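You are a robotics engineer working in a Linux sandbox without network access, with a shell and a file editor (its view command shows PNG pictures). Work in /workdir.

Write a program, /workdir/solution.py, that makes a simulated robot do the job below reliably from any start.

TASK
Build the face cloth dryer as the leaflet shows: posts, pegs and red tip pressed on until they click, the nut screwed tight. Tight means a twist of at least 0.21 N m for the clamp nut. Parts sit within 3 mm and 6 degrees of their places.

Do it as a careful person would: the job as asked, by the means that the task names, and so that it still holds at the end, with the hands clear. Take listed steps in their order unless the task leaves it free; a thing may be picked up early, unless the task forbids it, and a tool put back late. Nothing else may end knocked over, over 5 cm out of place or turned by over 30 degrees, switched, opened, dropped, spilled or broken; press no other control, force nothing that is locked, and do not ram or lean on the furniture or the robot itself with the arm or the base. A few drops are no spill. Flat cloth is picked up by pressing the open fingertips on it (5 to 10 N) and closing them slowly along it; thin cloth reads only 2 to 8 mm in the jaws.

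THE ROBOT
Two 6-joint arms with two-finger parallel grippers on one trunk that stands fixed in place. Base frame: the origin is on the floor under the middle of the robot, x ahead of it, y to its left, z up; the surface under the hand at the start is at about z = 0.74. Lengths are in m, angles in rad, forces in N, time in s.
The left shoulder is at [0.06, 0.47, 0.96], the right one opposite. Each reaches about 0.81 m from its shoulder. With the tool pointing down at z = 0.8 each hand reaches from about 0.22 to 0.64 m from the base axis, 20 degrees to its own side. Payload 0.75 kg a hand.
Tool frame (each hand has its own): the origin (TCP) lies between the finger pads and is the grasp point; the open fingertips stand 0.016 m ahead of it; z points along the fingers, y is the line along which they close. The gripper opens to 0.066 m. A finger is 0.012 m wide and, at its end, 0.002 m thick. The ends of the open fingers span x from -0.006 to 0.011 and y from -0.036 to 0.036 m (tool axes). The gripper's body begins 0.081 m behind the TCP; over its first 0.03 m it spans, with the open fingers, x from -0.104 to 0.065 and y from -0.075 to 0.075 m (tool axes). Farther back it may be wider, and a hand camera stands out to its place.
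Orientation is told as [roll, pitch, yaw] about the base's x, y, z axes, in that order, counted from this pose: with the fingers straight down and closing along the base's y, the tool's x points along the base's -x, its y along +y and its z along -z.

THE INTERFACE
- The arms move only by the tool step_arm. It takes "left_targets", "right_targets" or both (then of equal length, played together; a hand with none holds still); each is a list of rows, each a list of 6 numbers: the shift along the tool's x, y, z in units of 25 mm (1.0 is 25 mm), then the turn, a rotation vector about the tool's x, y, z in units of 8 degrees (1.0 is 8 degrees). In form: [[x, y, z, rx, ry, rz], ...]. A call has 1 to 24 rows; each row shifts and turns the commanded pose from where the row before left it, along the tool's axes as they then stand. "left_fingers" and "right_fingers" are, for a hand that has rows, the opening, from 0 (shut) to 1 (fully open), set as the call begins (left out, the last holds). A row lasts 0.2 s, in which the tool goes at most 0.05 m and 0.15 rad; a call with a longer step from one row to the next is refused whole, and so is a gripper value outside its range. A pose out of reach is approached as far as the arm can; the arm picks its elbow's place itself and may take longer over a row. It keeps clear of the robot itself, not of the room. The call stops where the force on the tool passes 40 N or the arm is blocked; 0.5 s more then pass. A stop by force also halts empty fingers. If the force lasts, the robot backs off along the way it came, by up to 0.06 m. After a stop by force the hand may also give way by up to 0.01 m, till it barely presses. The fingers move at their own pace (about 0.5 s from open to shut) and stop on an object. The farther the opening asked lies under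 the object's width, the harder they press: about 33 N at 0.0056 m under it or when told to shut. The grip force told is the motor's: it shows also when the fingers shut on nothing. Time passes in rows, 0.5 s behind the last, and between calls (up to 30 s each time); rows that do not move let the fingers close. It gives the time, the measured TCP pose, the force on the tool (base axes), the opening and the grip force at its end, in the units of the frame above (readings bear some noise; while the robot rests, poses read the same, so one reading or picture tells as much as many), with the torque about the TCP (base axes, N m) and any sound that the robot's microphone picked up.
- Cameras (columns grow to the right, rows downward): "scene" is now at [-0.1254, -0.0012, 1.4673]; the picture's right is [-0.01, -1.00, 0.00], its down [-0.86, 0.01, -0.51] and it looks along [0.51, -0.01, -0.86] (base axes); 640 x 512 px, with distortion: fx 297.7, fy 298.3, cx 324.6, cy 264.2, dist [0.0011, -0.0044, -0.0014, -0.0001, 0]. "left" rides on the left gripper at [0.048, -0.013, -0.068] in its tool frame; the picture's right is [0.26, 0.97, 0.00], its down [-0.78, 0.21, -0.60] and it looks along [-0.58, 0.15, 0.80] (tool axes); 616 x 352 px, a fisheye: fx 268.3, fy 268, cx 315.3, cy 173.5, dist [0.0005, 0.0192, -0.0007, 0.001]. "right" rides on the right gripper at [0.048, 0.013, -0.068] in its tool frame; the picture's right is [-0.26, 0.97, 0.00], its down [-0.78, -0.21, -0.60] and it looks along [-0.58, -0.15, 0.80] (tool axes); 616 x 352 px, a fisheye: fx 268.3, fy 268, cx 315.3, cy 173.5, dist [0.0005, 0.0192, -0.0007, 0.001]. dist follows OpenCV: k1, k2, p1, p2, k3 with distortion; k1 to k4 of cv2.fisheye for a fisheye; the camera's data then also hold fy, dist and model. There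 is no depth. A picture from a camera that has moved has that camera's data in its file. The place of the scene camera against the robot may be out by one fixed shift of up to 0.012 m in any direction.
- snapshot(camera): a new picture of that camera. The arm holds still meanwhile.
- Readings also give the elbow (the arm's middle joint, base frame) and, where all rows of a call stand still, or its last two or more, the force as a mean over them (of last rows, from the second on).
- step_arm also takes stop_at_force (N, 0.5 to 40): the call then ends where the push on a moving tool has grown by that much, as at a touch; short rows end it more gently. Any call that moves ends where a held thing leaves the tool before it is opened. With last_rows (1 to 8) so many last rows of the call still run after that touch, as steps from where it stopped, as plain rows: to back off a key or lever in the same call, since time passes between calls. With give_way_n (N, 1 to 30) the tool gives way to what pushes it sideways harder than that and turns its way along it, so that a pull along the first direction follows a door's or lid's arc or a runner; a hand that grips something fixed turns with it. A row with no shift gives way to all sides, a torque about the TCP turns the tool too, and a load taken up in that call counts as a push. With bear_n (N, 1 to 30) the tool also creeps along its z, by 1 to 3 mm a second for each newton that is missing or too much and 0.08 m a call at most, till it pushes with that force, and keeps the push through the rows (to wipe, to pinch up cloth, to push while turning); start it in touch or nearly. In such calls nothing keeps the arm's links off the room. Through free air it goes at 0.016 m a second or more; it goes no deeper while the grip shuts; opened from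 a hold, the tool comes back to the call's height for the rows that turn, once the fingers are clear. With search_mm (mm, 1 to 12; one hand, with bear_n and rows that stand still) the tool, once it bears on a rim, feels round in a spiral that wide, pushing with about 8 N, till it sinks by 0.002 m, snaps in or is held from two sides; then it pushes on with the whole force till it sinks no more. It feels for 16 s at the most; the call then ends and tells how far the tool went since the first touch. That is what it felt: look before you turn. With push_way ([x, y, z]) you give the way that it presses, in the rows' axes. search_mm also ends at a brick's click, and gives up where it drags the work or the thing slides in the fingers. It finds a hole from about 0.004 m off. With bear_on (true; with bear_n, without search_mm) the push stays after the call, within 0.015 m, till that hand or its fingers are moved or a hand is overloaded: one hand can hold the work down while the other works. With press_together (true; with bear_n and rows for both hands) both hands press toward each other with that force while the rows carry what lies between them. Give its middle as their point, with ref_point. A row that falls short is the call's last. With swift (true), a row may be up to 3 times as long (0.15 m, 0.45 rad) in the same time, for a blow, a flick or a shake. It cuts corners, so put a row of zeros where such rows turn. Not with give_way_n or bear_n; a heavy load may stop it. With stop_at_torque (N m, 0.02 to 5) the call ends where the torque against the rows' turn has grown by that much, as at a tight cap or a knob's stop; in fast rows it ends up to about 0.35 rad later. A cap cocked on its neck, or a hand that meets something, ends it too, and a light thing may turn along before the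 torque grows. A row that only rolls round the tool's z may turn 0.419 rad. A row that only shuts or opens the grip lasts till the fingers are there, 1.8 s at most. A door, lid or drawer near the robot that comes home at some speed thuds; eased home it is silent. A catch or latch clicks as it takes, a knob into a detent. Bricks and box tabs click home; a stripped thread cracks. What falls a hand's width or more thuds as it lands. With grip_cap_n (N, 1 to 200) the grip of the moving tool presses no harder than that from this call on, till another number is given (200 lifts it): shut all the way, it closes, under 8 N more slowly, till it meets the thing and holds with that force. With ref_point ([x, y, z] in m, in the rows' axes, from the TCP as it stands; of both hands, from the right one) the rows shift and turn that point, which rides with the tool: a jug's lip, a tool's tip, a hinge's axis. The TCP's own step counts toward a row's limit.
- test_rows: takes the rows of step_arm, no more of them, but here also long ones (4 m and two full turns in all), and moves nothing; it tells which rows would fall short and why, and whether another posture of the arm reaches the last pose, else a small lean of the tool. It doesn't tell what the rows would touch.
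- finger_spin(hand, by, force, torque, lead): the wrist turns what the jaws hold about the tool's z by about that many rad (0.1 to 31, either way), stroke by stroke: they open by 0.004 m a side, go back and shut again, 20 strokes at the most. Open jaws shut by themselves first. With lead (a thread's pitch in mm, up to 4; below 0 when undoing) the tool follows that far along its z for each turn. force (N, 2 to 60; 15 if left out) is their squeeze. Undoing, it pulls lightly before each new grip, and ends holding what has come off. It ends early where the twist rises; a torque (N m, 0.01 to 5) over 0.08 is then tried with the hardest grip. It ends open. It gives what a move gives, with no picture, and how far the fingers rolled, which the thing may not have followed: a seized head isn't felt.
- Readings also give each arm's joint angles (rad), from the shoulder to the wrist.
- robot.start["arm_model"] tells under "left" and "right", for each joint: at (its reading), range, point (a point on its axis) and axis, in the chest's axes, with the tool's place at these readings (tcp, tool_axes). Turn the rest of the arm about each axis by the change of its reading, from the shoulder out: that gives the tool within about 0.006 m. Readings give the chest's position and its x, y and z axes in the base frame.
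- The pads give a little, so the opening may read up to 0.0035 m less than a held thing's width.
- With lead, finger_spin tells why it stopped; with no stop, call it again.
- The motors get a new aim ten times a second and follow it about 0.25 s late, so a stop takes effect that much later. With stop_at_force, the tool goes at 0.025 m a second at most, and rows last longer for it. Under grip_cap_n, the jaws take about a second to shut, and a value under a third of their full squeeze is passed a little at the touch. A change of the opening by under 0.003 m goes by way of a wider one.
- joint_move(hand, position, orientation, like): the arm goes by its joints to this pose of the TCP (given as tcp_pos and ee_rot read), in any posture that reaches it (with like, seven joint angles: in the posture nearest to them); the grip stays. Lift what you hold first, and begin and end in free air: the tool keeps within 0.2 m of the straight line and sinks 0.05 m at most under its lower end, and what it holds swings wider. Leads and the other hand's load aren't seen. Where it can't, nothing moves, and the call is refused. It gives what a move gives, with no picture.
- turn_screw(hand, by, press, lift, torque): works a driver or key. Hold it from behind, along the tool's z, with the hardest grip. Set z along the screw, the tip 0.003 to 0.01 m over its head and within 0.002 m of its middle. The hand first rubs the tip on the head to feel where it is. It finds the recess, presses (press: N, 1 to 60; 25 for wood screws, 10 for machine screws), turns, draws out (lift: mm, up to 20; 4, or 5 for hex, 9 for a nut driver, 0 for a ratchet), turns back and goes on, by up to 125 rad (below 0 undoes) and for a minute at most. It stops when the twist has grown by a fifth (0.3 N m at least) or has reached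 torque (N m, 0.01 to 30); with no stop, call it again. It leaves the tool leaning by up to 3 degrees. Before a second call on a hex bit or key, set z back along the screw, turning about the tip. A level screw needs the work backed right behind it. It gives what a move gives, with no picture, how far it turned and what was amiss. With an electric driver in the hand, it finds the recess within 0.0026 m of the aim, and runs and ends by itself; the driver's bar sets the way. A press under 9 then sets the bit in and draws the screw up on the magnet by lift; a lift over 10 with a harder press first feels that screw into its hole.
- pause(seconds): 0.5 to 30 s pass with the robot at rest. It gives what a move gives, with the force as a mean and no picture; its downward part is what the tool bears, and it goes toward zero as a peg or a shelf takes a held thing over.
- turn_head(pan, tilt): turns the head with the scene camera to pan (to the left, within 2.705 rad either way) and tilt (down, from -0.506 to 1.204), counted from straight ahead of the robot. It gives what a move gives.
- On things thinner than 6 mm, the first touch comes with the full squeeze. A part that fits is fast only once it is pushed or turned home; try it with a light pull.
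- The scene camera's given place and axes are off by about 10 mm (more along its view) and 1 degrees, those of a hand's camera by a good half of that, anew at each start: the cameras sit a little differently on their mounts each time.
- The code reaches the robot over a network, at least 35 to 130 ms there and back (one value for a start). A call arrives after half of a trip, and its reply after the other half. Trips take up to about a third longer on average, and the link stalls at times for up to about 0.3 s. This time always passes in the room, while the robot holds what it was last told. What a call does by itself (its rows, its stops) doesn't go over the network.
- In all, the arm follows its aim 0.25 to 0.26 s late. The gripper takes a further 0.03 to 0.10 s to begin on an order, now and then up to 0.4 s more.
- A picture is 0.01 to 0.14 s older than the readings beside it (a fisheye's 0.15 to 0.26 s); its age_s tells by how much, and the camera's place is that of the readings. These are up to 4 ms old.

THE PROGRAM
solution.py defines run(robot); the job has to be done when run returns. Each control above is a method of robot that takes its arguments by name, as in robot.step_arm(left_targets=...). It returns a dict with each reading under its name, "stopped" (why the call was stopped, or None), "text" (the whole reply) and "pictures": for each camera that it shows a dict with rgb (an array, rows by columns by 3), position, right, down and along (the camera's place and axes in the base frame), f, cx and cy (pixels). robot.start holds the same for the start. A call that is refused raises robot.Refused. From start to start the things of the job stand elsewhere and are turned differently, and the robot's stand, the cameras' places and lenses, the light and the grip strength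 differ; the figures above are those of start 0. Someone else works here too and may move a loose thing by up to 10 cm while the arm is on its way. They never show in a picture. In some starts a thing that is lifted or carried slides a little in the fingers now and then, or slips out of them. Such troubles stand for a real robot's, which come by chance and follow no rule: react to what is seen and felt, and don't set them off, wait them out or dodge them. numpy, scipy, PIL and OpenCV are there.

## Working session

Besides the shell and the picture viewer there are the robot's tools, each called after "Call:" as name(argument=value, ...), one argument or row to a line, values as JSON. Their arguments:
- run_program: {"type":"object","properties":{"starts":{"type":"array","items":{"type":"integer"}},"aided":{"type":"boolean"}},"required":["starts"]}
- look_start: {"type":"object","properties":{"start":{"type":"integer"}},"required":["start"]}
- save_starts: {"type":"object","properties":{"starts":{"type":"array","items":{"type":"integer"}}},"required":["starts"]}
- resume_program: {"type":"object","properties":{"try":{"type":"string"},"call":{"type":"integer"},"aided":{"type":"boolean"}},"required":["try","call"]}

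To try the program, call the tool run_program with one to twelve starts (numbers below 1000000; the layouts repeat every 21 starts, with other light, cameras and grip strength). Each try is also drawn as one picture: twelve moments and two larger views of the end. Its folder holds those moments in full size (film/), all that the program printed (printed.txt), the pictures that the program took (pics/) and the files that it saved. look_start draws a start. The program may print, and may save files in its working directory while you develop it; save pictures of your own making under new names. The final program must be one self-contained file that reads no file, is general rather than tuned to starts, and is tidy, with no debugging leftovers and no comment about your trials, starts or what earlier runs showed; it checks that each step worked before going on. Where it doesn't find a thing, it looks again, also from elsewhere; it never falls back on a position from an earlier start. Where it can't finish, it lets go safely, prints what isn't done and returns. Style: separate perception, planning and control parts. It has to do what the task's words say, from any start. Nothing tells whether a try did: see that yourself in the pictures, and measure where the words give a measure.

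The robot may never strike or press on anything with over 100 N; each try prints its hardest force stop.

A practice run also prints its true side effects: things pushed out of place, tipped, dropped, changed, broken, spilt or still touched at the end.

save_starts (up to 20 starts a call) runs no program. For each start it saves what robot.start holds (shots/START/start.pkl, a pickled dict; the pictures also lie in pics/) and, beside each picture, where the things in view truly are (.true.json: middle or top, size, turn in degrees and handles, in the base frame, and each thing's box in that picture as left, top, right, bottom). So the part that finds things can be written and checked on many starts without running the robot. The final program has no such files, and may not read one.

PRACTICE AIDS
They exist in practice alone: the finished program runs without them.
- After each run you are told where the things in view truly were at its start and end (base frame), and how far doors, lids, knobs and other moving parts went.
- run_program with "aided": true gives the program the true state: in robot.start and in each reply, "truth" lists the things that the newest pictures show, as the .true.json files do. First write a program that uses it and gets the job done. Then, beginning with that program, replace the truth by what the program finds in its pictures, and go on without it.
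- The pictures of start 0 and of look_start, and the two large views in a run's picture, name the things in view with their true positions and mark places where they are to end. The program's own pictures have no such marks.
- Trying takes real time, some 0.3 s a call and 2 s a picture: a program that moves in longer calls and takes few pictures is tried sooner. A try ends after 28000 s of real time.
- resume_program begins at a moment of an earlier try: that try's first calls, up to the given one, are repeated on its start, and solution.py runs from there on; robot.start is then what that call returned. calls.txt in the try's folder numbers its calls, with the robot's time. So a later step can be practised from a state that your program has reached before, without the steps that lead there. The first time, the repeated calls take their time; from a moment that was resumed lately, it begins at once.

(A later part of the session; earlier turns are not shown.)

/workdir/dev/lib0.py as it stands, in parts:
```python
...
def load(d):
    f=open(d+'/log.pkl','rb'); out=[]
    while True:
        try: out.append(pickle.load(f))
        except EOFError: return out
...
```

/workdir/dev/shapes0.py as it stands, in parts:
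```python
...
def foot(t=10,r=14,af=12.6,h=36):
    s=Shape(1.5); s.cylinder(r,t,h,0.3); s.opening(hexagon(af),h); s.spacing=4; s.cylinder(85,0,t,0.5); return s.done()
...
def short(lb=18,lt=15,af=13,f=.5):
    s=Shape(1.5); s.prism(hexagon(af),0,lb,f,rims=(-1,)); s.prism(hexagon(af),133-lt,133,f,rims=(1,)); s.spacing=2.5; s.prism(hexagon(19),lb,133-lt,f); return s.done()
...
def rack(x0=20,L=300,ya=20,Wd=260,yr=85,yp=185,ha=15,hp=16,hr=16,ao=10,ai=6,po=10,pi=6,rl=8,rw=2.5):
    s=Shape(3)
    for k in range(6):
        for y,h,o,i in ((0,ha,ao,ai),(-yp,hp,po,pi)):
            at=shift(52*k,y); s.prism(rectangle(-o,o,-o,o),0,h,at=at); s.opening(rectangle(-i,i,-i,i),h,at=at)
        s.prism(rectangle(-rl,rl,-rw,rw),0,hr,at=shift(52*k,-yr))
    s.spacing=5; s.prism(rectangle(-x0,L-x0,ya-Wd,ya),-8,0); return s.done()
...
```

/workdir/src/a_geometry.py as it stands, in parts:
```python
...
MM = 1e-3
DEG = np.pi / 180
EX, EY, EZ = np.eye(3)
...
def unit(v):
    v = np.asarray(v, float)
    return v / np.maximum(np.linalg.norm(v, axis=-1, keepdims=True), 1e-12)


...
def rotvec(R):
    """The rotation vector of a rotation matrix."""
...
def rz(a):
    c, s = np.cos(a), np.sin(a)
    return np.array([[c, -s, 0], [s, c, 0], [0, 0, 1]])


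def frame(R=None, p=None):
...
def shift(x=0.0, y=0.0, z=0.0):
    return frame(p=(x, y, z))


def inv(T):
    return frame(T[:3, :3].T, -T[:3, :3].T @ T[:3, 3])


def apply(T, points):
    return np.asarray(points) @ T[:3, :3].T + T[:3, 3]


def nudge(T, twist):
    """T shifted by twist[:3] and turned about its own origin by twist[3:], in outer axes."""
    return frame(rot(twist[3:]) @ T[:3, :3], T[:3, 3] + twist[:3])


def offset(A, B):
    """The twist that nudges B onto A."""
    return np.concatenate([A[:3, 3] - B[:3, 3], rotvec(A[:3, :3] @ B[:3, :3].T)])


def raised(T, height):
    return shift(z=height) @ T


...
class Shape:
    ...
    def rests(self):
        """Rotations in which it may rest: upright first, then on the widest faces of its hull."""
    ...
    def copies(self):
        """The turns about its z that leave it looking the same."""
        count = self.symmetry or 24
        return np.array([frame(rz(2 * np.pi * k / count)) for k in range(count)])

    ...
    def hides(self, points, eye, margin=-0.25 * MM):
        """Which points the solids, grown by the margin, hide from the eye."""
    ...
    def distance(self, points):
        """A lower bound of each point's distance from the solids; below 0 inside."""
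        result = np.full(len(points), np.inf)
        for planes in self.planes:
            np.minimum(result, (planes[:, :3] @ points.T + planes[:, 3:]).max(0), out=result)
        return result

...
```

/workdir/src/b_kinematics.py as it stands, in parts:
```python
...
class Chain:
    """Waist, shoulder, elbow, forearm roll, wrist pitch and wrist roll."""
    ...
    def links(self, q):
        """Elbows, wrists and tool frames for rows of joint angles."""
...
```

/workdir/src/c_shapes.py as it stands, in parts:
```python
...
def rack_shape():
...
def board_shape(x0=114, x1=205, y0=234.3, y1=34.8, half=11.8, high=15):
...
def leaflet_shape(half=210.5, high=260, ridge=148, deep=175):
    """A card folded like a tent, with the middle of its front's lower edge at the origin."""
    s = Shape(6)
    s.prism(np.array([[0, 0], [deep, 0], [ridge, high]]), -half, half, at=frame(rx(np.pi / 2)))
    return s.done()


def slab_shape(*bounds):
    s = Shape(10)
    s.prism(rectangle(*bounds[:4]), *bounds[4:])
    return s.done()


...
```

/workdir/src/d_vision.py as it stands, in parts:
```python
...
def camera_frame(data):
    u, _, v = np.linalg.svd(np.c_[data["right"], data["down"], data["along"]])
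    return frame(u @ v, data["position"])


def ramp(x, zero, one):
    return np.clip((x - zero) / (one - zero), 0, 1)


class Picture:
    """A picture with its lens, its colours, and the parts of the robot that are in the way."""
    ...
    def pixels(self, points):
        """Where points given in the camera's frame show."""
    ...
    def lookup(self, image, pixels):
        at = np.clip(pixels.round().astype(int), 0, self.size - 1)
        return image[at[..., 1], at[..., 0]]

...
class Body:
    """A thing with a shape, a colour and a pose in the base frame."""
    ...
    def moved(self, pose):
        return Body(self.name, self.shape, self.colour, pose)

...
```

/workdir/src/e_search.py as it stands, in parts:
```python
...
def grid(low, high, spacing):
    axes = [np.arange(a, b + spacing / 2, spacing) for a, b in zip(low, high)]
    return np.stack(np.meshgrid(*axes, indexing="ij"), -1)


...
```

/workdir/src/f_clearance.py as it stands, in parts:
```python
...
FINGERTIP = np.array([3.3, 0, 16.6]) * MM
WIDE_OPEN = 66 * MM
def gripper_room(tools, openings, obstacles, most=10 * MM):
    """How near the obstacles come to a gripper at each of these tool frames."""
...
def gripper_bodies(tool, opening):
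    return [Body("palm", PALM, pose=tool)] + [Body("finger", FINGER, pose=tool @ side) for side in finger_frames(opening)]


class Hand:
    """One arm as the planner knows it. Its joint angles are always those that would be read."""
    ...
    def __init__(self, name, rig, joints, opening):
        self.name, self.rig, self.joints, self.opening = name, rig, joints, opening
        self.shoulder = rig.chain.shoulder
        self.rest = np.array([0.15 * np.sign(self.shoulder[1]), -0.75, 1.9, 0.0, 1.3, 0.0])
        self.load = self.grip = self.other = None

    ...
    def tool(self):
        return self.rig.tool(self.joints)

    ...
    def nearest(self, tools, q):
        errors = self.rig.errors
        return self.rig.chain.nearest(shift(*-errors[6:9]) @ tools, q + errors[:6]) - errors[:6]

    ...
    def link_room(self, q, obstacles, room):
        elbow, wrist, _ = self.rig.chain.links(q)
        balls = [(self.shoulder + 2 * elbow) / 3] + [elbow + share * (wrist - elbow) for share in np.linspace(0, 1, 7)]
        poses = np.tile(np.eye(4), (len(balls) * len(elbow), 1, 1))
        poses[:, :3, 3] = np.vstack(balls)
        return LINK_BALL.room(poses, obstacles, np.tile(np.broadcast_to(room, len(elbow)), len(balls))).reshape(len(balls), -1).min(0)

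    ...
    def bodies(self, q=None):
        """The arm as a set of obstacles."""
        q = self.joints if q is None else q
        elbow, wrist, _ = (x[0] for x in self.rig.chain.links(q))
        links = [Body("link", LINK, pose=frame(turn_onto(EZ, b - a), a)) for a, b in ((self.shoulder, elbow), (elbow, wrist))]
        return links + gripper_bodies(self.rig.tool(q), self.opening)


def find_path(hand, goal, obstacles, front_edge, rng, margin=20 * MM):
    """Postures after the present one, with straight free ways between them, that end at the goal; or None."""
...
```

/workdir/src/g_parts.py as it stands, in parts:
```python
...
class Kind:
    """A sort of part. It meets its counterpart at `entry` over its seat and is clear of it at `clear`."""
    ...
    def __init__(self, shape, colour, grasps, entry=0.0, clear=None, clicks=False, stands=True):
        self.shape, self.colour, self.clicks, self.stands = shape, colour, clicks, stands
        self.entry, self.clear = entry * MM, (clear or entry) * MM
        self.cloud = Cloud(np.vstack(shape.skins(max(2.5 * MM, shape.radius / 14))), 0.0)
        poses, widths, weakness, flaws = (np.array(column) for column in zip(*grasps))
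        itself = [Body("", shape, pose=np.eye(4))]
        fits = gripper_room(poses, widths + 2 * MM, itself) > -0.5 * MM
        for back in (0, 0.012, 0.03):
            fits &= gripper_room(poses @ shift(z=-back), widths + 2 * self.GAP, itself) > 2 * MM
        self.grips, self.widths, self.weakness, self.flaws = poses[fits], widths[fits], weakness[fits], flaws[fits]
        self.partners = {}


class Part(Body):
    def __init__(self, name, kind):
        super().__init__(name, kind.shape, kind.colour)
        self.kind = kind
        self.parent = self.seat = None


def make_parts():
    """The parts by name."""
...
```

```bash
cd /workdir && cat > src/h_planner.py <<'E'


# ======================================================================
# Planning: grasps, routes, places and viewpoints
# ======================================================================

class Trouble(Exception):
    """A step did not go as planned."""


class World:
    """What is known of the table and of the things on it."""

    def __init__(self, hands):
        self.hands, self.parts = hands, make_parts()
        self.height, self.front_edge = 0.74, 0.25
        self.stand = Body("robot's stand", slab_shape(-300, 190, -700, 700, -300, 0), pose=shift(z=0.85))
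        self.table = Body("table", slab_shape(0, 900, -900, 900, -60, 0), pose=shift(self.front_edge, 0, self.height))
        self.board, self.rack = Body("board", board_shape(), "wood"), Body("rack", rack_shape(), "wood")
        self.leaflet = Body("leaflet", leaflet_shape(), "white")
        self.foot = self.parts["foot"][0]

    def things(self, *without):
        """All that has a known place, but for the robot and the bare table."""
        every = [self.board, self.rack, self.leaflet] + [part for parts in self.parts.values() for part in parts]
        return [body for body in every if body.pose is not None and body not in without]

    def obstacles(self, *without):
        return [self.table, self.stand] + self.things(*without)

    def loose(self, *without):
        return [body for body in self.things(self.foot, *without) if isinstance(body, Part) and not body.parent]


class Choices:
    """For each grip of a kind, the cheapest way to take it up or to set it down with one hand."""

    def __init__(self, hand, poses, costs, postures, gaps):
        """costs, postures and gaps have a row for each pose of the part and a column for each grip."""
        self.hand, self.which = hand, costs.argmin(0)
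        column = np.arange(costs.shape[1])
        self.poses, self.costs = poses[self.which], costs[self.which, column]
        self.postures, self.gaps = postures[self.which, column], gaps[self.which, column]


class Planner:
    HOVER, LIFT, BACK = 55 * MM, 35 * MM, 35 * MM
    HANDOVER, REGRASP = 0.9, 1.2

    def __init__(self, world, rng):
        self.world, self.rng = world, rng

    def _choices(self, hand, poses, grips, widths, lift, back, rate):
        """Rate all reachable pairs of pose and grip, with the fingers well apart or, failing that, less."""
        tools = (poses[:, None] @ grips).reshape(-1, 4, 4)
        widths = np.tile(widths, len(poses))
        postures, strain = hand.postures(tools, raised(tools, lift), tools @ shift(z=-back))
        live = np.flatnonzero(np.isfinite(strain) & (apply_each(tools, EZ * -0.14)[:, 2] > self.world.height + 0.04))
        live = live[hand.link_room(postures[live], self.world.obstacles(*self.world.loose()), 5 * MM) > 0]
        costs, gaps = np.full(len(tools), np.inf), np.zeros(len(tools))
        for gap, extra in ((Kind.GAP, 0.0), (2.3 * MM, 0.5)):
            cost = strain[live] + extra + rate(tools[live], widths[live], gap)
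            better = cost < costs[live]
            costs[live[better]], gaps[live[better]] = cost[better], gap
            live = live[cost > strain[live] + 0.5]
        shape = (len(poses), len(grips))
        return Choices(hand, poses, costs.reshape(shape), postures.reshape(*shape, 6), gaps.reshape(shape))

    @staticmethod
    def _rate(checks):
        """Add up penalties for lack of room. Each check: tools, openings, obstacles, least and ample room."""
        cost = np.zeros(len(checks[0][0]))
        for tools, openings, obstacles, least, ample, weight in checks:
            live = np.flatnonzero(np.isfinite(cost))
            room = gripper_room(tools[live], openings[live], obstacles, ample)
            cost[live] += np.where(room > least, weight * ramp(room, ample, least) ** 2, np.inf)
        return cost

    def pickings(self, hand, part, pose=None):
        """The ways to pick the part up from where it lies, or from another pose."""
        kind, pose = part.kind, part.pose if pose is None else pose
        loose = self.world.loose(part)
        firm = self.world.obstacles(part, *loose)

        def rate(tools, widths, gap):
            wide = widths + 2 * gap
            return self._rate([(tools, wide, firm, 0.6 * MM, 1.2 * MM, 0.2), (tools, widths, firm, 0.4 * MM, 0.5 * MM, 0),
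                               (tools @ shift(z=-5 * MM), wide, firm, 0.6 * MM, 4 * MM, 1),
                               (tools, wide, loose, -3 * MM, 3 * MM, 3), (tools, widths, loose, -3 * MM, 1 * MM, 2)] +
                              [(trip, wide, firm + loose, -1 * MM, 4 * MM, 1) for trip in
                               (tools @ shift(z=-15 * MM), tools @ shift(z=-30 * MM), raised(tools, 15 * MM))] +
                              [(trip, wide, firm + loose, 4 * MM, 10 * MM, 0.5) for trip in
                               (tools @ shift(z=-self.HOVER), raised(tools, self.LIFT))])

        choices = self._choices(hand, pose @ kind.shape.copies, kind.grips, kind.widths, self.LIFT, self.HOVER, rate)
        under_another = kind.cloud.room(raised(pose, 6 * MM)[None], loose, 0.0)[0] < -1.5 * MM
        choices.costs += kind.weakness + 2.0 * under_another
        return choices

    def placings(self, hand, part, goals, joining, held=False):
        """The ways to join the part, or to put it down, at any of the goals; for the grip in hand or for all."""
        kind, obstacles = part.kind, self.world.obstacles(part)
        if held:
            grips, widths, flaws = hand.grip[None], np.array([hand.width]), np.array([kind.flaw_of(hand.grip)])
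        else:
            grips, widths, flaws = kind.grips, kind.widths, kind.flaws + 0.5 * kind.weakness
        flaws = flaws if joining else np.zeros(len(grips))
        lift = kind.clear + 22 * MM if joining else self.LIFT
        least, ample = (1.5 * MM, 6 * MM) if joining else (-1 * MM, 0)

        def rate(tools, widths, gap):
            wide = widths + 2 * gap
            return self._rate([(tools, wide, obstacles, least, ample, 0.6)] +
                              [(trip, wide, obstacles, 2 * MM, 6 * MM, 0.4) for trip in
                               (tools @ shift(z=-15 * MM), raised(tools, lift / 2))] +
                              [(trip, wide, obstacles, 4 * MM, 10 * MM, 0.4) for trip in
                               (tools @ shift(z=-self.BACK), raised(tools, lift))])

        poses = (np.array(goals)[:, None] @ kind.shape.copies).reshape(-1, 4, 4)
        usable = np.where(np.isfinite(flaws)[:, None, None], grips, np.nan)
        choices = self._choices(hand, poses, usable, widths, lift, self.BACK, rate)
        choices.costs += flaws
        choices.which //= len(kind.shape.copies)
        return choices

    @staticmethod
    def partners(kind, grip, width):
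        """For each grip of the kind, the cost of sharing the part with this one, and the best copy of it."""
        grips = (kind.shape.copies[:, None] @ kind.grips).reshape(-1, 4, 4)
        wide = np.tile(kind.widths + 2 * kind.GAP, len(kind.shape.copies))
        cost = np.where(grips[:, :3, 2] @ grip[:3, 2] < 0.5, 0.0, np.inf)
        for mine, theirs in ((0, 0), (0, 0.025), (0.025, 0)):
            live = np.flatnonzero(np.isfinite(cost))
            room = gripper_room(grips[live] @ shift(z=-theirs), wide[live],
                                gripper_bodies(grip @ shift(z=-mine), width + 2 * kind.GAP), 12 * MM)
            cost[live] = np.maximum(cost[live], np.where(room > 4 * MM, 0.6 * ramp(room, 12 * MM, 4 * MM), np.inf))
        cost = cost.reshape(-1, len(kind.grips))
        return cost.min(0), cost.argmin(0)

    def prospects(self, part, goals):
        """For each hand and grip, the cost of joining the part with at most 0, 1 and 2 handovers on the way."""
        kind, hands = part.kind, self.world.hands
        levels = [{hand: self.placings(hand, part, goals, joining=True).costs for hand in hands}]
        for _ in range(0 if kind.stands else 2):
            level = {hand: costs.copy() for hand, costs in levels[-1].items()}
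            for hand in hands:
                onward = levels[-1][hand.other] + kind.weakness
                for i in varied(kind.grips, onward, 14):
                    if i not in kind.partners:
                        kind.partners[i] = self.partners(kind, kind.grips[i], kind.widths[i])[0]
                    np.minimum(level[hand], self.HANDOVER + kind.partners[i] + onward[i], out=level[hand])
            levels.append(level)
        return levels

    def best_pick(self, parts, onward, poses=None):
        """Of all parts, hands and grips the cheapest, counting the way onward: cost, part, choices, grip."""
        options = [(np.inf, None, None, None)]
        for part, pose in zip(parts, poses or [None] * len(parts)):
            for hand in self.world.hands:
                if np.isfinite(onward[hand]).any():
                    choices = self.pickings(hand, part, pose)
                    total = choices.costs + onward[hand] + part.failures * self.rng.random(len(onward[hand])) * 0.5
                    options.append((total.min() + 0.3 * part.failures, part, choices, total.argmin()))
        return min(options, key=lambda option: option[0])

    def spots(self, part, rate, count, keep_off=()):
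        """Poses in which the part would rest in free places, best first by the rating of these places."""
        world, shape = self.world, part.shape
        places = grid([world.front_edge + shape.radius + 0.015, -0.6, 0], [0.72, 0.45, 0], 0.015).reshape(-1, 3)
        on_board = apply(inv(world.board.pose), places)[:, :2]
        inset = np.minimum(on_board - world.board.shape.low[:2], world.board.shape.high[:2] - on_board).min(1)
        places[:, 2] = np.where(inset > 0, world.board.pose[2, 3], world.height)
        room = np.abs(inset) + 0.02
        for body in world.things(part, world.board) + list(keep_off):
            for height in (4 * MM, 12 * MM):
                room = np.minimum(room, body.shape.distance(apply(inv(body.pose), places + EZ * height)))
        spare = room - shape.radius
        score = np.where(spare > 0.012, rate(places) + ramp(spare, 0.045, 0.012), np.inf)
        lying = shape.rests[:1] if part.kind.stands else shape.rests[1:3]
        turns = [rz(yaw) @ R for R in lying for yaw in np.arange(0, 2 * np.pi, 0.7 if shape.symmetry == 1 else 7)]
        spots = []
        while len(spots) < count and np.isfinite(score.min()):
            place = places[score.argmin()]
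            score[np.linalg.norm(places - place, axis=1) < 0.04] = np.inf
            drops = [((np.vstack(shape.corners) - shape.middle) @ R[2]).min() for R in turns]
            spots.append([frame(R, place - EZ * drop) @ shift(*-shape.middle) for R, drop in zip(turns, drops)])
        return spots

    def meeting(self, giver, grip, count=8000):
        """Postures of both hands for a handover to this grip, or None."""
        world, taker, part = self.world, giver.other, giver.load
        poses = np.tile(np.eye(4), (count, 1, 1))
        poses[:, :3, :3] = Rotation.random(count, self.rng).as_matrix()
        poses[:, :3, 3] = self.rng.uniform([world.front_edge + 0.1, -0.25, world.height + 0.1],
                                           [world.front_edge + 0.28, 0.25, world.height + 0.45], (count, 3))
        poses = poses @ shift(*-part.shape.middle)
        mine, theirs = poses @ giver.grip, poses @ grip
        (given, cost), (taken, strain) = (hand.postures(tools, tools @ shift(z=-self.HOVER))
                                          for hand, tools in ((giver, mine), (taker, theirs)))
        cost = cost + strain + 1.5 * poses[:, 2, 3] + 0.05 * np.abs(given - giver.joints).max(1)
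        best = np.argsort(np.nan_to_num(cost, nan=np.inf))[:min(300, np.isfinite(cost).sum())]
        obstacles = world.obstacles(part)
        for hand, q in ((giver, given), (taker, taken)):
            best = best[hand.room(q[best], obstacles, 31 * MM) > 30 * MM]
        for i in best:
            if min(giver.link_room(given[i], taker.bodies(taken[i]), 0.02)[0],
                   taker.link_room(taken[i], giver.bodies(given[i]), 0.02)[0]) > 0.01:
                return given[i], taken[i]
        return None

    def views(self, hand, targets, distances, elevations, obstacles, margin):
        """Random free postures, one try for each target, from which the camera looks at it; and their strain."""
        count, mount = len(targets), hand.rig.mount
        bearing = np.arctan2(*(targets - hand.shoulder)[:, 1::-1].T)
        angles = self.rng.uniform([-1.3, -1.7, -np.pi], [1.3, 0.5, np.pi], (count, 3)) + bearing[:, None] * EX
        tools = np.tile(np.eye(4), (count, 1, 1))
        tools[:, :3, :3] = Rotation.from_euler("ZYZ", angles + [0, np.pi, 0]).as_matrix()
        sight = tools[:, :3, :3] @ mount[:3, :3] @ unit([0, -0.2, 1])
        eyes = targets - sight * self.rng.uniform(*distances, (count, 1))
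        tools[:, :3, 3] = eyes - tools[:, :3, :3] @ mount[:3, 3]
        steep = np.arcsin(-sight[:, 2]) / DEG
        postures, strain = hand.postures(tools[(steep > elevations[0]) & (steep < elevations[1])])
        postures, strain = postures[np.isfinite(strain)], strain[np.isfinite(strain)]
        free = hand.room(postures, obstacles, margin + MM) > margin
        return postures[free], strain[free]

    def best_view(self, hand, points, blockers, obstacles, elevations=(15, 60), unlike=()):
        """A posture from which the camera sees most of these points, across the sights from other eyes; or None."""
        middle = points.mean(0)
        near = 0.1 + np.ptp(points, axis=0).max() / 3
        postures, strain = self.views(hand, np.tile(middle, (1200, 1)), (near, near + 0.1), elevations, obstacles, 22 * MM)
        eyes = (hand.tools(postures) @ hand.rig.mount)[:, :3, 3]
        cost = 0.4 * strain + 0.12 * np.abs(postures - hand.joints).max(1) + 4 * np.linalg.norm(eyes - middle, axis=1)
        for eye in unlike:
            cost += 0.8 * (unit(eyes - middle) @ unit(eye - middle)) ** 2
        best = np.argsort(cost)[:40]
        hidden = np.array([hidden_share(points, eyes[i], blockers) for i in best])
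        return postures[best[np.argmin(cost[best] + 2 * hidden)]] if len(best) else None

    def survey_views(self, hands, lenses, cells, count, obstacles):
        """For each hand a round of varied postures; together they see each cell from several sides."""
        options = []
        for hand in hands:
            targets = cells[self.rng.integers(len(cells), size=1500)]
            postures, strain = self.views(hand, targets, (0.2, 0.33), (42, 80), obstacles, 30 * MM)
            for q, cost, camera in list(zip(postures, strain, hand.tools(postures) @ hand.rig.mount))[:250]:
                seen, lens = apply(inv(camera), cells), lenses[hand]
                sharp = np.minimum(1, (0.26 / np.linalg.norm(seen, axis=1)) ** 2.5)
                options.append((hand, q, cost, camera, lens.lookup(lens.clear, lens.pixels(seen)) * sharp))
        rounds, covering = {hand: [] for hand in hands}, np.zeros(len(cells))
        if not options:
            return rounds
        sights, turns = np.array([o[4] for o in options]), np.array([o[3][:3, :3] for o in options])
        appeal = np.exp(-0.4 * np.array([o[2] for o in options]))
        for _ in range(count):
            best = np.argmax(appeal * (np.exp(-covering / 1.5) * (1 - np.exp(-sights / 1.5))).sum(1))
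            hand, q = options[best][:2]
            rounds[hand].append(q)
            covering += sights[best]
            alike = ramp((turns * turns[best]).sum((1, 2)), 1.8, 3)
            appeal *= np.where([o[0] is hand for o in options], 0.9 - 0.45 * alike, 1)
        return {hand: shortest_round(hand.joints, postures) for hand, postures in rounds.items()}

    def foot_site(self):
        """Where the foot should stand: one hand must reach straight down onto the nut, and the other come near."""
        world = self.world
        left, right = world.board.middle[1], world.rack.middle[1]
        places = grid([world.front_edge + 0.06, right, 0], [0.65, left, 0], 4 * MM).reshape(-1, 3) + EZ * world.height
        places = np.vstack([places, world.foot.pose[:3, 3]])
        reach = np.sort([np.linalg.norm((places - hand.shoulder)[:, :2], axis=1) for hand in world.hands], 0)
        cost = 12 * np.maximum(reach[0] - 0.485, 0) + 150 * np.maximum(reach[0] - 0.51, 0) + 4 * reach[1]
        cost += 25 * np.maximum(world.front_edge + 0.09 - places[:, 0], 0)
        for board in (world.board, world.rack):
            beside = np.abs(apply(inv(board.pose), places) - board.shape.middle) - (board.shape.high - board.shape.middle)
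            cost += np.where(np.linalg.norm(np.maximum(beside[:, :2], 0), axis=1) > 0.093, 0, 50)
        cost[-1] -= 0.3
        return places[cost.argmin()]


def apply_each(frames, point):
    return frames[:, :3, :3] @ point + frames[:, :3, 3]


def varied(grips, costs, count):
    """The indices of some cheap grips that differ from each other."""
    costs, chosen = costs.copy(), []
    while len(chosen) < count and np.isfinite(costs.min()):
        i = costs.argmin()
        chosen.append(i)
        apart = np.linalg.norm(grips[:, :3, 2] - grips[i, :3, 2], axis=1) + np.linalg.norm(grips[:, :3, 3] - grips[i, :3, 3], axis=1) / 0.04
        costs += 0.3 * ramp(apart, 0.9, 0.2)
        costs[i] = np.inf
    return chosen


def shortest_round(start, postures):
    """The postures in an order that keeps the way from the start short."""
    ordered, left = [start], list(postures)
    while left:
        ordered.append(left.pop(int(np.argmin([np.abs(q - ordered[-1]).max() for q in left]))))
    return ordered[1:]


def hidden_share(points, eye, blockers):
    hidden = np.zeros(len(points), bool)
    for body in blockers:
        back = inv(body.pose)
        hidden |= body.shape.hides(apply(back, points), apply(back, eye))
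    return hidden.mean()
E
python3 - <<'E'
def sub(f,a,b):
    s=open(f).read(); assert s.count(a)==1,(f,a,s.count(a)); open(f,'w').write(s.replace(a,b))
P='/workdir/src/g_parts.py'
sub(P,'''        self.partners = {}
''','''        self.partners = {}

    def flaw_of(self, grip):
        """The flaw of the listed grip that is most like this one."""
        grips = (self.shape.copies[:, None] @ self.grips).reshape(-1, 4, 4)
        apart = np.linalg.norm(apply_each(grips, FINGERTIP) - apply(grip, FINGERTIP), axis=1) / 0.03
        return self.flaws[np.argmin(apart + np.linalg.norm(grips[:, :3, :3] - grip[:3, :3], axis=(1, 2))) % len(self.grips)]
''')
sub(P,'''        self.parent = self.seat = None
''','''        self.parent = self.seat = None
        self.failures = 0
''')
sub('/workdir/src/f_clearance.py',"self.load = self.grip = self.other = None","self.load = self.grip = self.width = self.other = None")
s=open('/workdir/src/h_planner.py').read()
a='''def apply_each(frames, point):
    return frames[:, :3, :3] @ point + frames[:, :3, 3]


'''
open('/workdir/src/h_planner.py','w').write(s.replace(a,''))
sub('/workdir/src/a_geometry.py','def nudge(',a+'def nudge(')
E
cat > src/i_control.py <<'E'


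# ======================================================================
# Control: moving the arms and the fingers
# ======================================================================

UPRIGHT = np.diag([-1.0, 1, -1])


def mirror(side):
    """The signs that turn the joint readings of an arm into its chain's angles."""
    return np.array([-1, 1, 1, -1, 1, -1]) if side == "left" else np.ones(6)


def tool_read(reading, side):
    turn = Rotation.from_euler("xyz", reading[side + "_ee_rot"]).as_matrix()
    return frame(turn @ UPRIGHT, reading[side + "_tcp_pos"])


def joints_read(reading, side, chain):
    """The joint angles that give the tool's reading, which is steadier than their own."""
    angles = np.delete(reading[side + "_joint angles"], 2) * mirror(side)
    exact = chain.nearest(tool_read(reading, side), angles)
    return exact if np.isfinite(exact).all() else angles


def make_hands(start):
    hands = []
    for side in ("left", "right"):
        chain = Chain(np.add(start["chest position"], start["arm_model"][side]["point"][1]))
        rig = Rig(inv(tool_read(start, side)) @ camera_frame(start["pictures"][side]), chain)
        hands.append(Hand(side, rig, joints_read(start, side, chain), start[side + "_opening"]))
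    hands[0].other, hands[1].other = hands[1], hands[0]
    return hands


class Servo:
    """Drives one arm. Its joints trail their aims by an amount that depends on the way they last moved."""

    ROW_SHIFT, ROW_TURN = 0.044, 0.135

    def __init__(self, link, hand):
        self.link, self.hand, self.chain = link, hand, hand.rig.chain
        self.forget_aim()

    def usual_trail(self, q):
        """Aim less reading, for joints that go down (first row) and up (second row)."""
        reach = np.linalg.norm((self.chain.links(q)[1][0] - self.chain.shoulder)[:2])
        return np.array([[-1, -58 * reach, -18, -3, -2, -1], [2, -3, 0, 3, 2, 2]]) * 1e-3

    def forget_aim(self):
        """After a stop or a push, the robot has set an aim of its own."""
        self.trail = self.usual_trail(self.hand.joints)
        self.aim, self.aim_known = self.hand.joints + self.trail.mean(0), False

    def fix_aim(self):
        """Set the aim by a move to where the arm is. This needs free air."""
        if not self.aim_known:
            T = self.chain.tool(self.aim)
            try:
                self.link.call("joint_move", hand=self.hand.name, position=T[:3, 3].tolist(),
                               orientation=Rotation.from_matrix(T[:3, :3] @ UPRIGHT).as_euler("xyz").tolist(),
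                               like=np.insert(self.aim * mirror(self.hand.name), 2, 0).tolist())
                self.aim_known = True
            except self.link.robot.Refused:
                pass

    def _step(self, rows, opening=None, **options):
        side = self.hand.name
        if opening is not None:
            options[side + "_fingers"] = float(np.clip(opening / WIDE_OPEN, 0, 1))
        reply = self.link.call("step_arm", **{side + "_targets": np.asarray(rows, float).tolist()}, **options)
        if reply["stopped"] or "out of reach" in reply["text"] or "bear_n" in options:
            self.forget_aim()
        return reply

    def _play(self, aims, opening=None, **options):
        """Lead the aim through these postures in rows that are short enough; tell why it stopped, if it did."""
        poses = [self.chain.tool(self.aim)]
        for start, end in zip([self.aim] + list(aims), aims):
            for count in range(int(np.abs(end - start).max() / 0.2) + 1, 200):
                way = self.chain.links(np.linspace(start, end, count + 1))[2]
                steps = np.array([offset(a, b) for a, b in zip(way[1:], way)])
                if (np.linalg.norm(steps.reshape(-1, 2, 3), axis=2) < [self.ROW_SHIFT, self.ROW_TURN]).all():
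                    break
            poses += list(way[1:])
        steps = [inv(a) @ b for a, b in zip(poses, poses[1:])]
        rows = [np.r_[step[:3, 3] / 0.025, rotvec(step[:3, :3]) / (8 * DEG)] for step in steps]
        self.aim = aims[-1]
        for first in range(0, len(rows), 24):
            reply = self._step(rows[first:first + 24], None if first else opening, **options)
            if reply["stopped"] or "out of reach" in reply["text"]:
                return reply["stopped"] or "out of reach"
        return None

    def follow(self, path, opening=None):
        """Go along a path of postures through free air."""
        self.fix_aim()
        aims = []
        for before, q in zip([self.hand.joints] + path, path):
            self.trail = self.usual_trail(q)
            aims += [q + np.where(q > before, self.trail[1], self.trail[0])] * 2
        stopped = self._play(aims, opening)
        if stopped:
            raise Trouble(f"the {self.hand.name} arm stopped on its way: {stopped}")

    def line(self, goal, step=0.012, opening=None, **options):
        """Move the tool straight to a frame; tell why it stopped, if it did."""
        hand, start = self.hand, self.hand.joints
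        twist = offset(goal, hand.tool)
        count = int(max(np.linalg.norm(twist[:3]) / step, np.linalg.norm(twist[3:]) / 0.1)) + 1
        postures = [start]
        for i in range(1, count + 1):
            postures.append(hand.nearest(nudge(hand.tool, twist * i / count), postures[-1]))
        if not (np.isfinite(postures).all() and (postures[-1] > Chain.LOW).all() and (postures[-1] < Chain.HIGH).all()):
            raise Trouble(f"the {hand.name} arm cannot reach there")
        way = postures[-1] - start
        rising, moving = (way > 0).astype(int), np.abs(way) > 0.8e-3
        trail = np.where(moving, self.trail[rising, range(6)], self.aim - postures[-1])
        stopped = self._play([q + trail for q in postures[1:] + postures[-1:]], opening, **options)
        if not stopped:
            lesson = np.clip(0.7 * (postures[-1] - hand.joints), -0.02, 0.02)
            self.trail[rising, range(6)] += moving * lesson
        return stopped

    def settle(self, goal, tolerance, tries=3, point=FINGERTIP):
        """Correct until a point of the tool is where the goal puts it; tolerance along x, y and z of the base."""
        for _ in range(tries):
            miss = apply(goal, point) - apply(self.hand.tool, point)
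            if np.linalg.norm(miss / tolerance) < 1 and np.linalg.norm(offset(goal, self.hand.tool)[3:]) < 1 * DEG:
                break
            self.line(goal)

    def relax(self):
        """Take the strain out of an arm that is held by what it grips."""
        self.trail = self.usual_trail(self.hand.joints)
        self._play([self.hand.joints + self.trail.mean(0)])

    def fingers(self, opening):
        self._step(np.zeros((1, 6)), opening)

    def push(self, way, force, search=0.0, rows=8):
        """Bear along a way in the base frame, feeling round for a hole if asked to; give the reply."""
        options = {"search_mm": search} if search else {}
        along = self.hand.tool[:3, :3].T @ way
        return self._step(np.zeros((rows, 6)), bear_n=force, push_way=along.tolist(), **options)


class Link:
    """Passes calls to the robot and keeps the hands' state in step with its readings."""

    def __init__(self, robot, hands):
        self.robot, self.hands = robot, hands

    def call(self, control, **arguments):
        reply = getattr(self.robot, control)(**arguments)
        for hand in self.hands:
            hand.joints = joints_read(reply, hand.name, hand.rig.chain)
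            hand.opening = reply[hand.name + "_opening"]
            if hand.load:
                hand.load.pose = hand.tool @ inv(hand.grip)
        return reply

    def picture(self, hand):
        data = self.robot.snapshot(camera=hand.name)["pictures"][hand.name]
        joints = hand.rig.chain.nearest(camera_frame(data) @ inv(hand.rig.nominal_mount), hand.joints)
        hand.joints = joints if np.isfinite(joints).all() else hand.joints
        return Picture(data, hand.rig, hand.joints, hand.opening, hand.other.bodies())

    def scene_picture(self, pan, tilt):
        self.call("turn_head", pan=pan, tilt=tilt)
        data = self.robot.snapshot(camera="scene")["pictures"]["scene"]
        return Picture(data, Rig(camera_frame(data)))


class Mover:
    """Takes the arms through free air, round the things and round each other."""

    def __init__(self, link, world, rng):
        self.world, self.rng = world, rng
        self.servos = {hand: Servo(link, hand) for hand in world.hands}

    def travel(self, hand, goal, opening=None, also_avoid=(), may_send_away=True):
        obstacles = self.world.obstacles(hand.load) + list(also_avoid)
        present, path = hand.opening, None
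        for _ in range(2):
            if opening is not None:
                hand.opening = max(opening, present) if hand.room(hand.joints[None], obstacles)[0] > 0.03 else present
            if not may_send_away or hand.room(goal[None], hand.other.bodies())[0] > 15 * MM:
                path = find_path(hand, goal, obstacles + hand.other.bodies(), self.world.front_edge, self.rng)
            widened, hand.opening = hand.opening > present, present
            if path or not may_send_away:
                break
            self.rest(hand.other)
        if not path:
            raise Trouble(f"there is no free way for the {hand.name} arm")
        at_once = opening is not None and (widened or opening < present)
        self.servos[hand].follow(path, opening if at_once else None)
        if opening is not None and not at_once:
            self.servos[hand].fingers(opening)

    def rest(self, hand):
        if np.abs(hand.joints - hand.rest).max() > 0.1:
            self.travel(hand, hand.rest, may_send_away=False)

    def make_room(self, hand, postures):
        """Send the other arm to rest if it is near any of these postures."""
        if hand.room(np.array(postures), hand.other.bodies()).min() < 25 * MM:
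            self.rest(hand.other)
E
cd dev; python3 -c "
import pickle
s=pickle.load(open('../shots/0/start.pkl','rb')); print(list(s)); print(s['arm_model']['left']['point'][:2], s.get('chest position'), s.get('chest_position'))"
```

```text
['stopped', 'text', 'time', 'left_tcp_pos', 'left_ee_rot', 'left_force', 'left_wrist_torque', 'left_opening', 'left_grasp_force', 'left_joint angles', 'left_elbow', 'right_tcp_pos', 'right_ee_rot', 'right_force', 'right_wrist_torque', 'right_opening', 'right_grasp_force', 'right_joint angles', 'right_elbow', 'chest position', 'chest axes', 'head pan, tilt', 'pictures', 'arm_model']
[[0.06, 0.47, -0.048], [0.06, 0.47, 0.0]] [0.0001, -0.0001, 0.96] None
```

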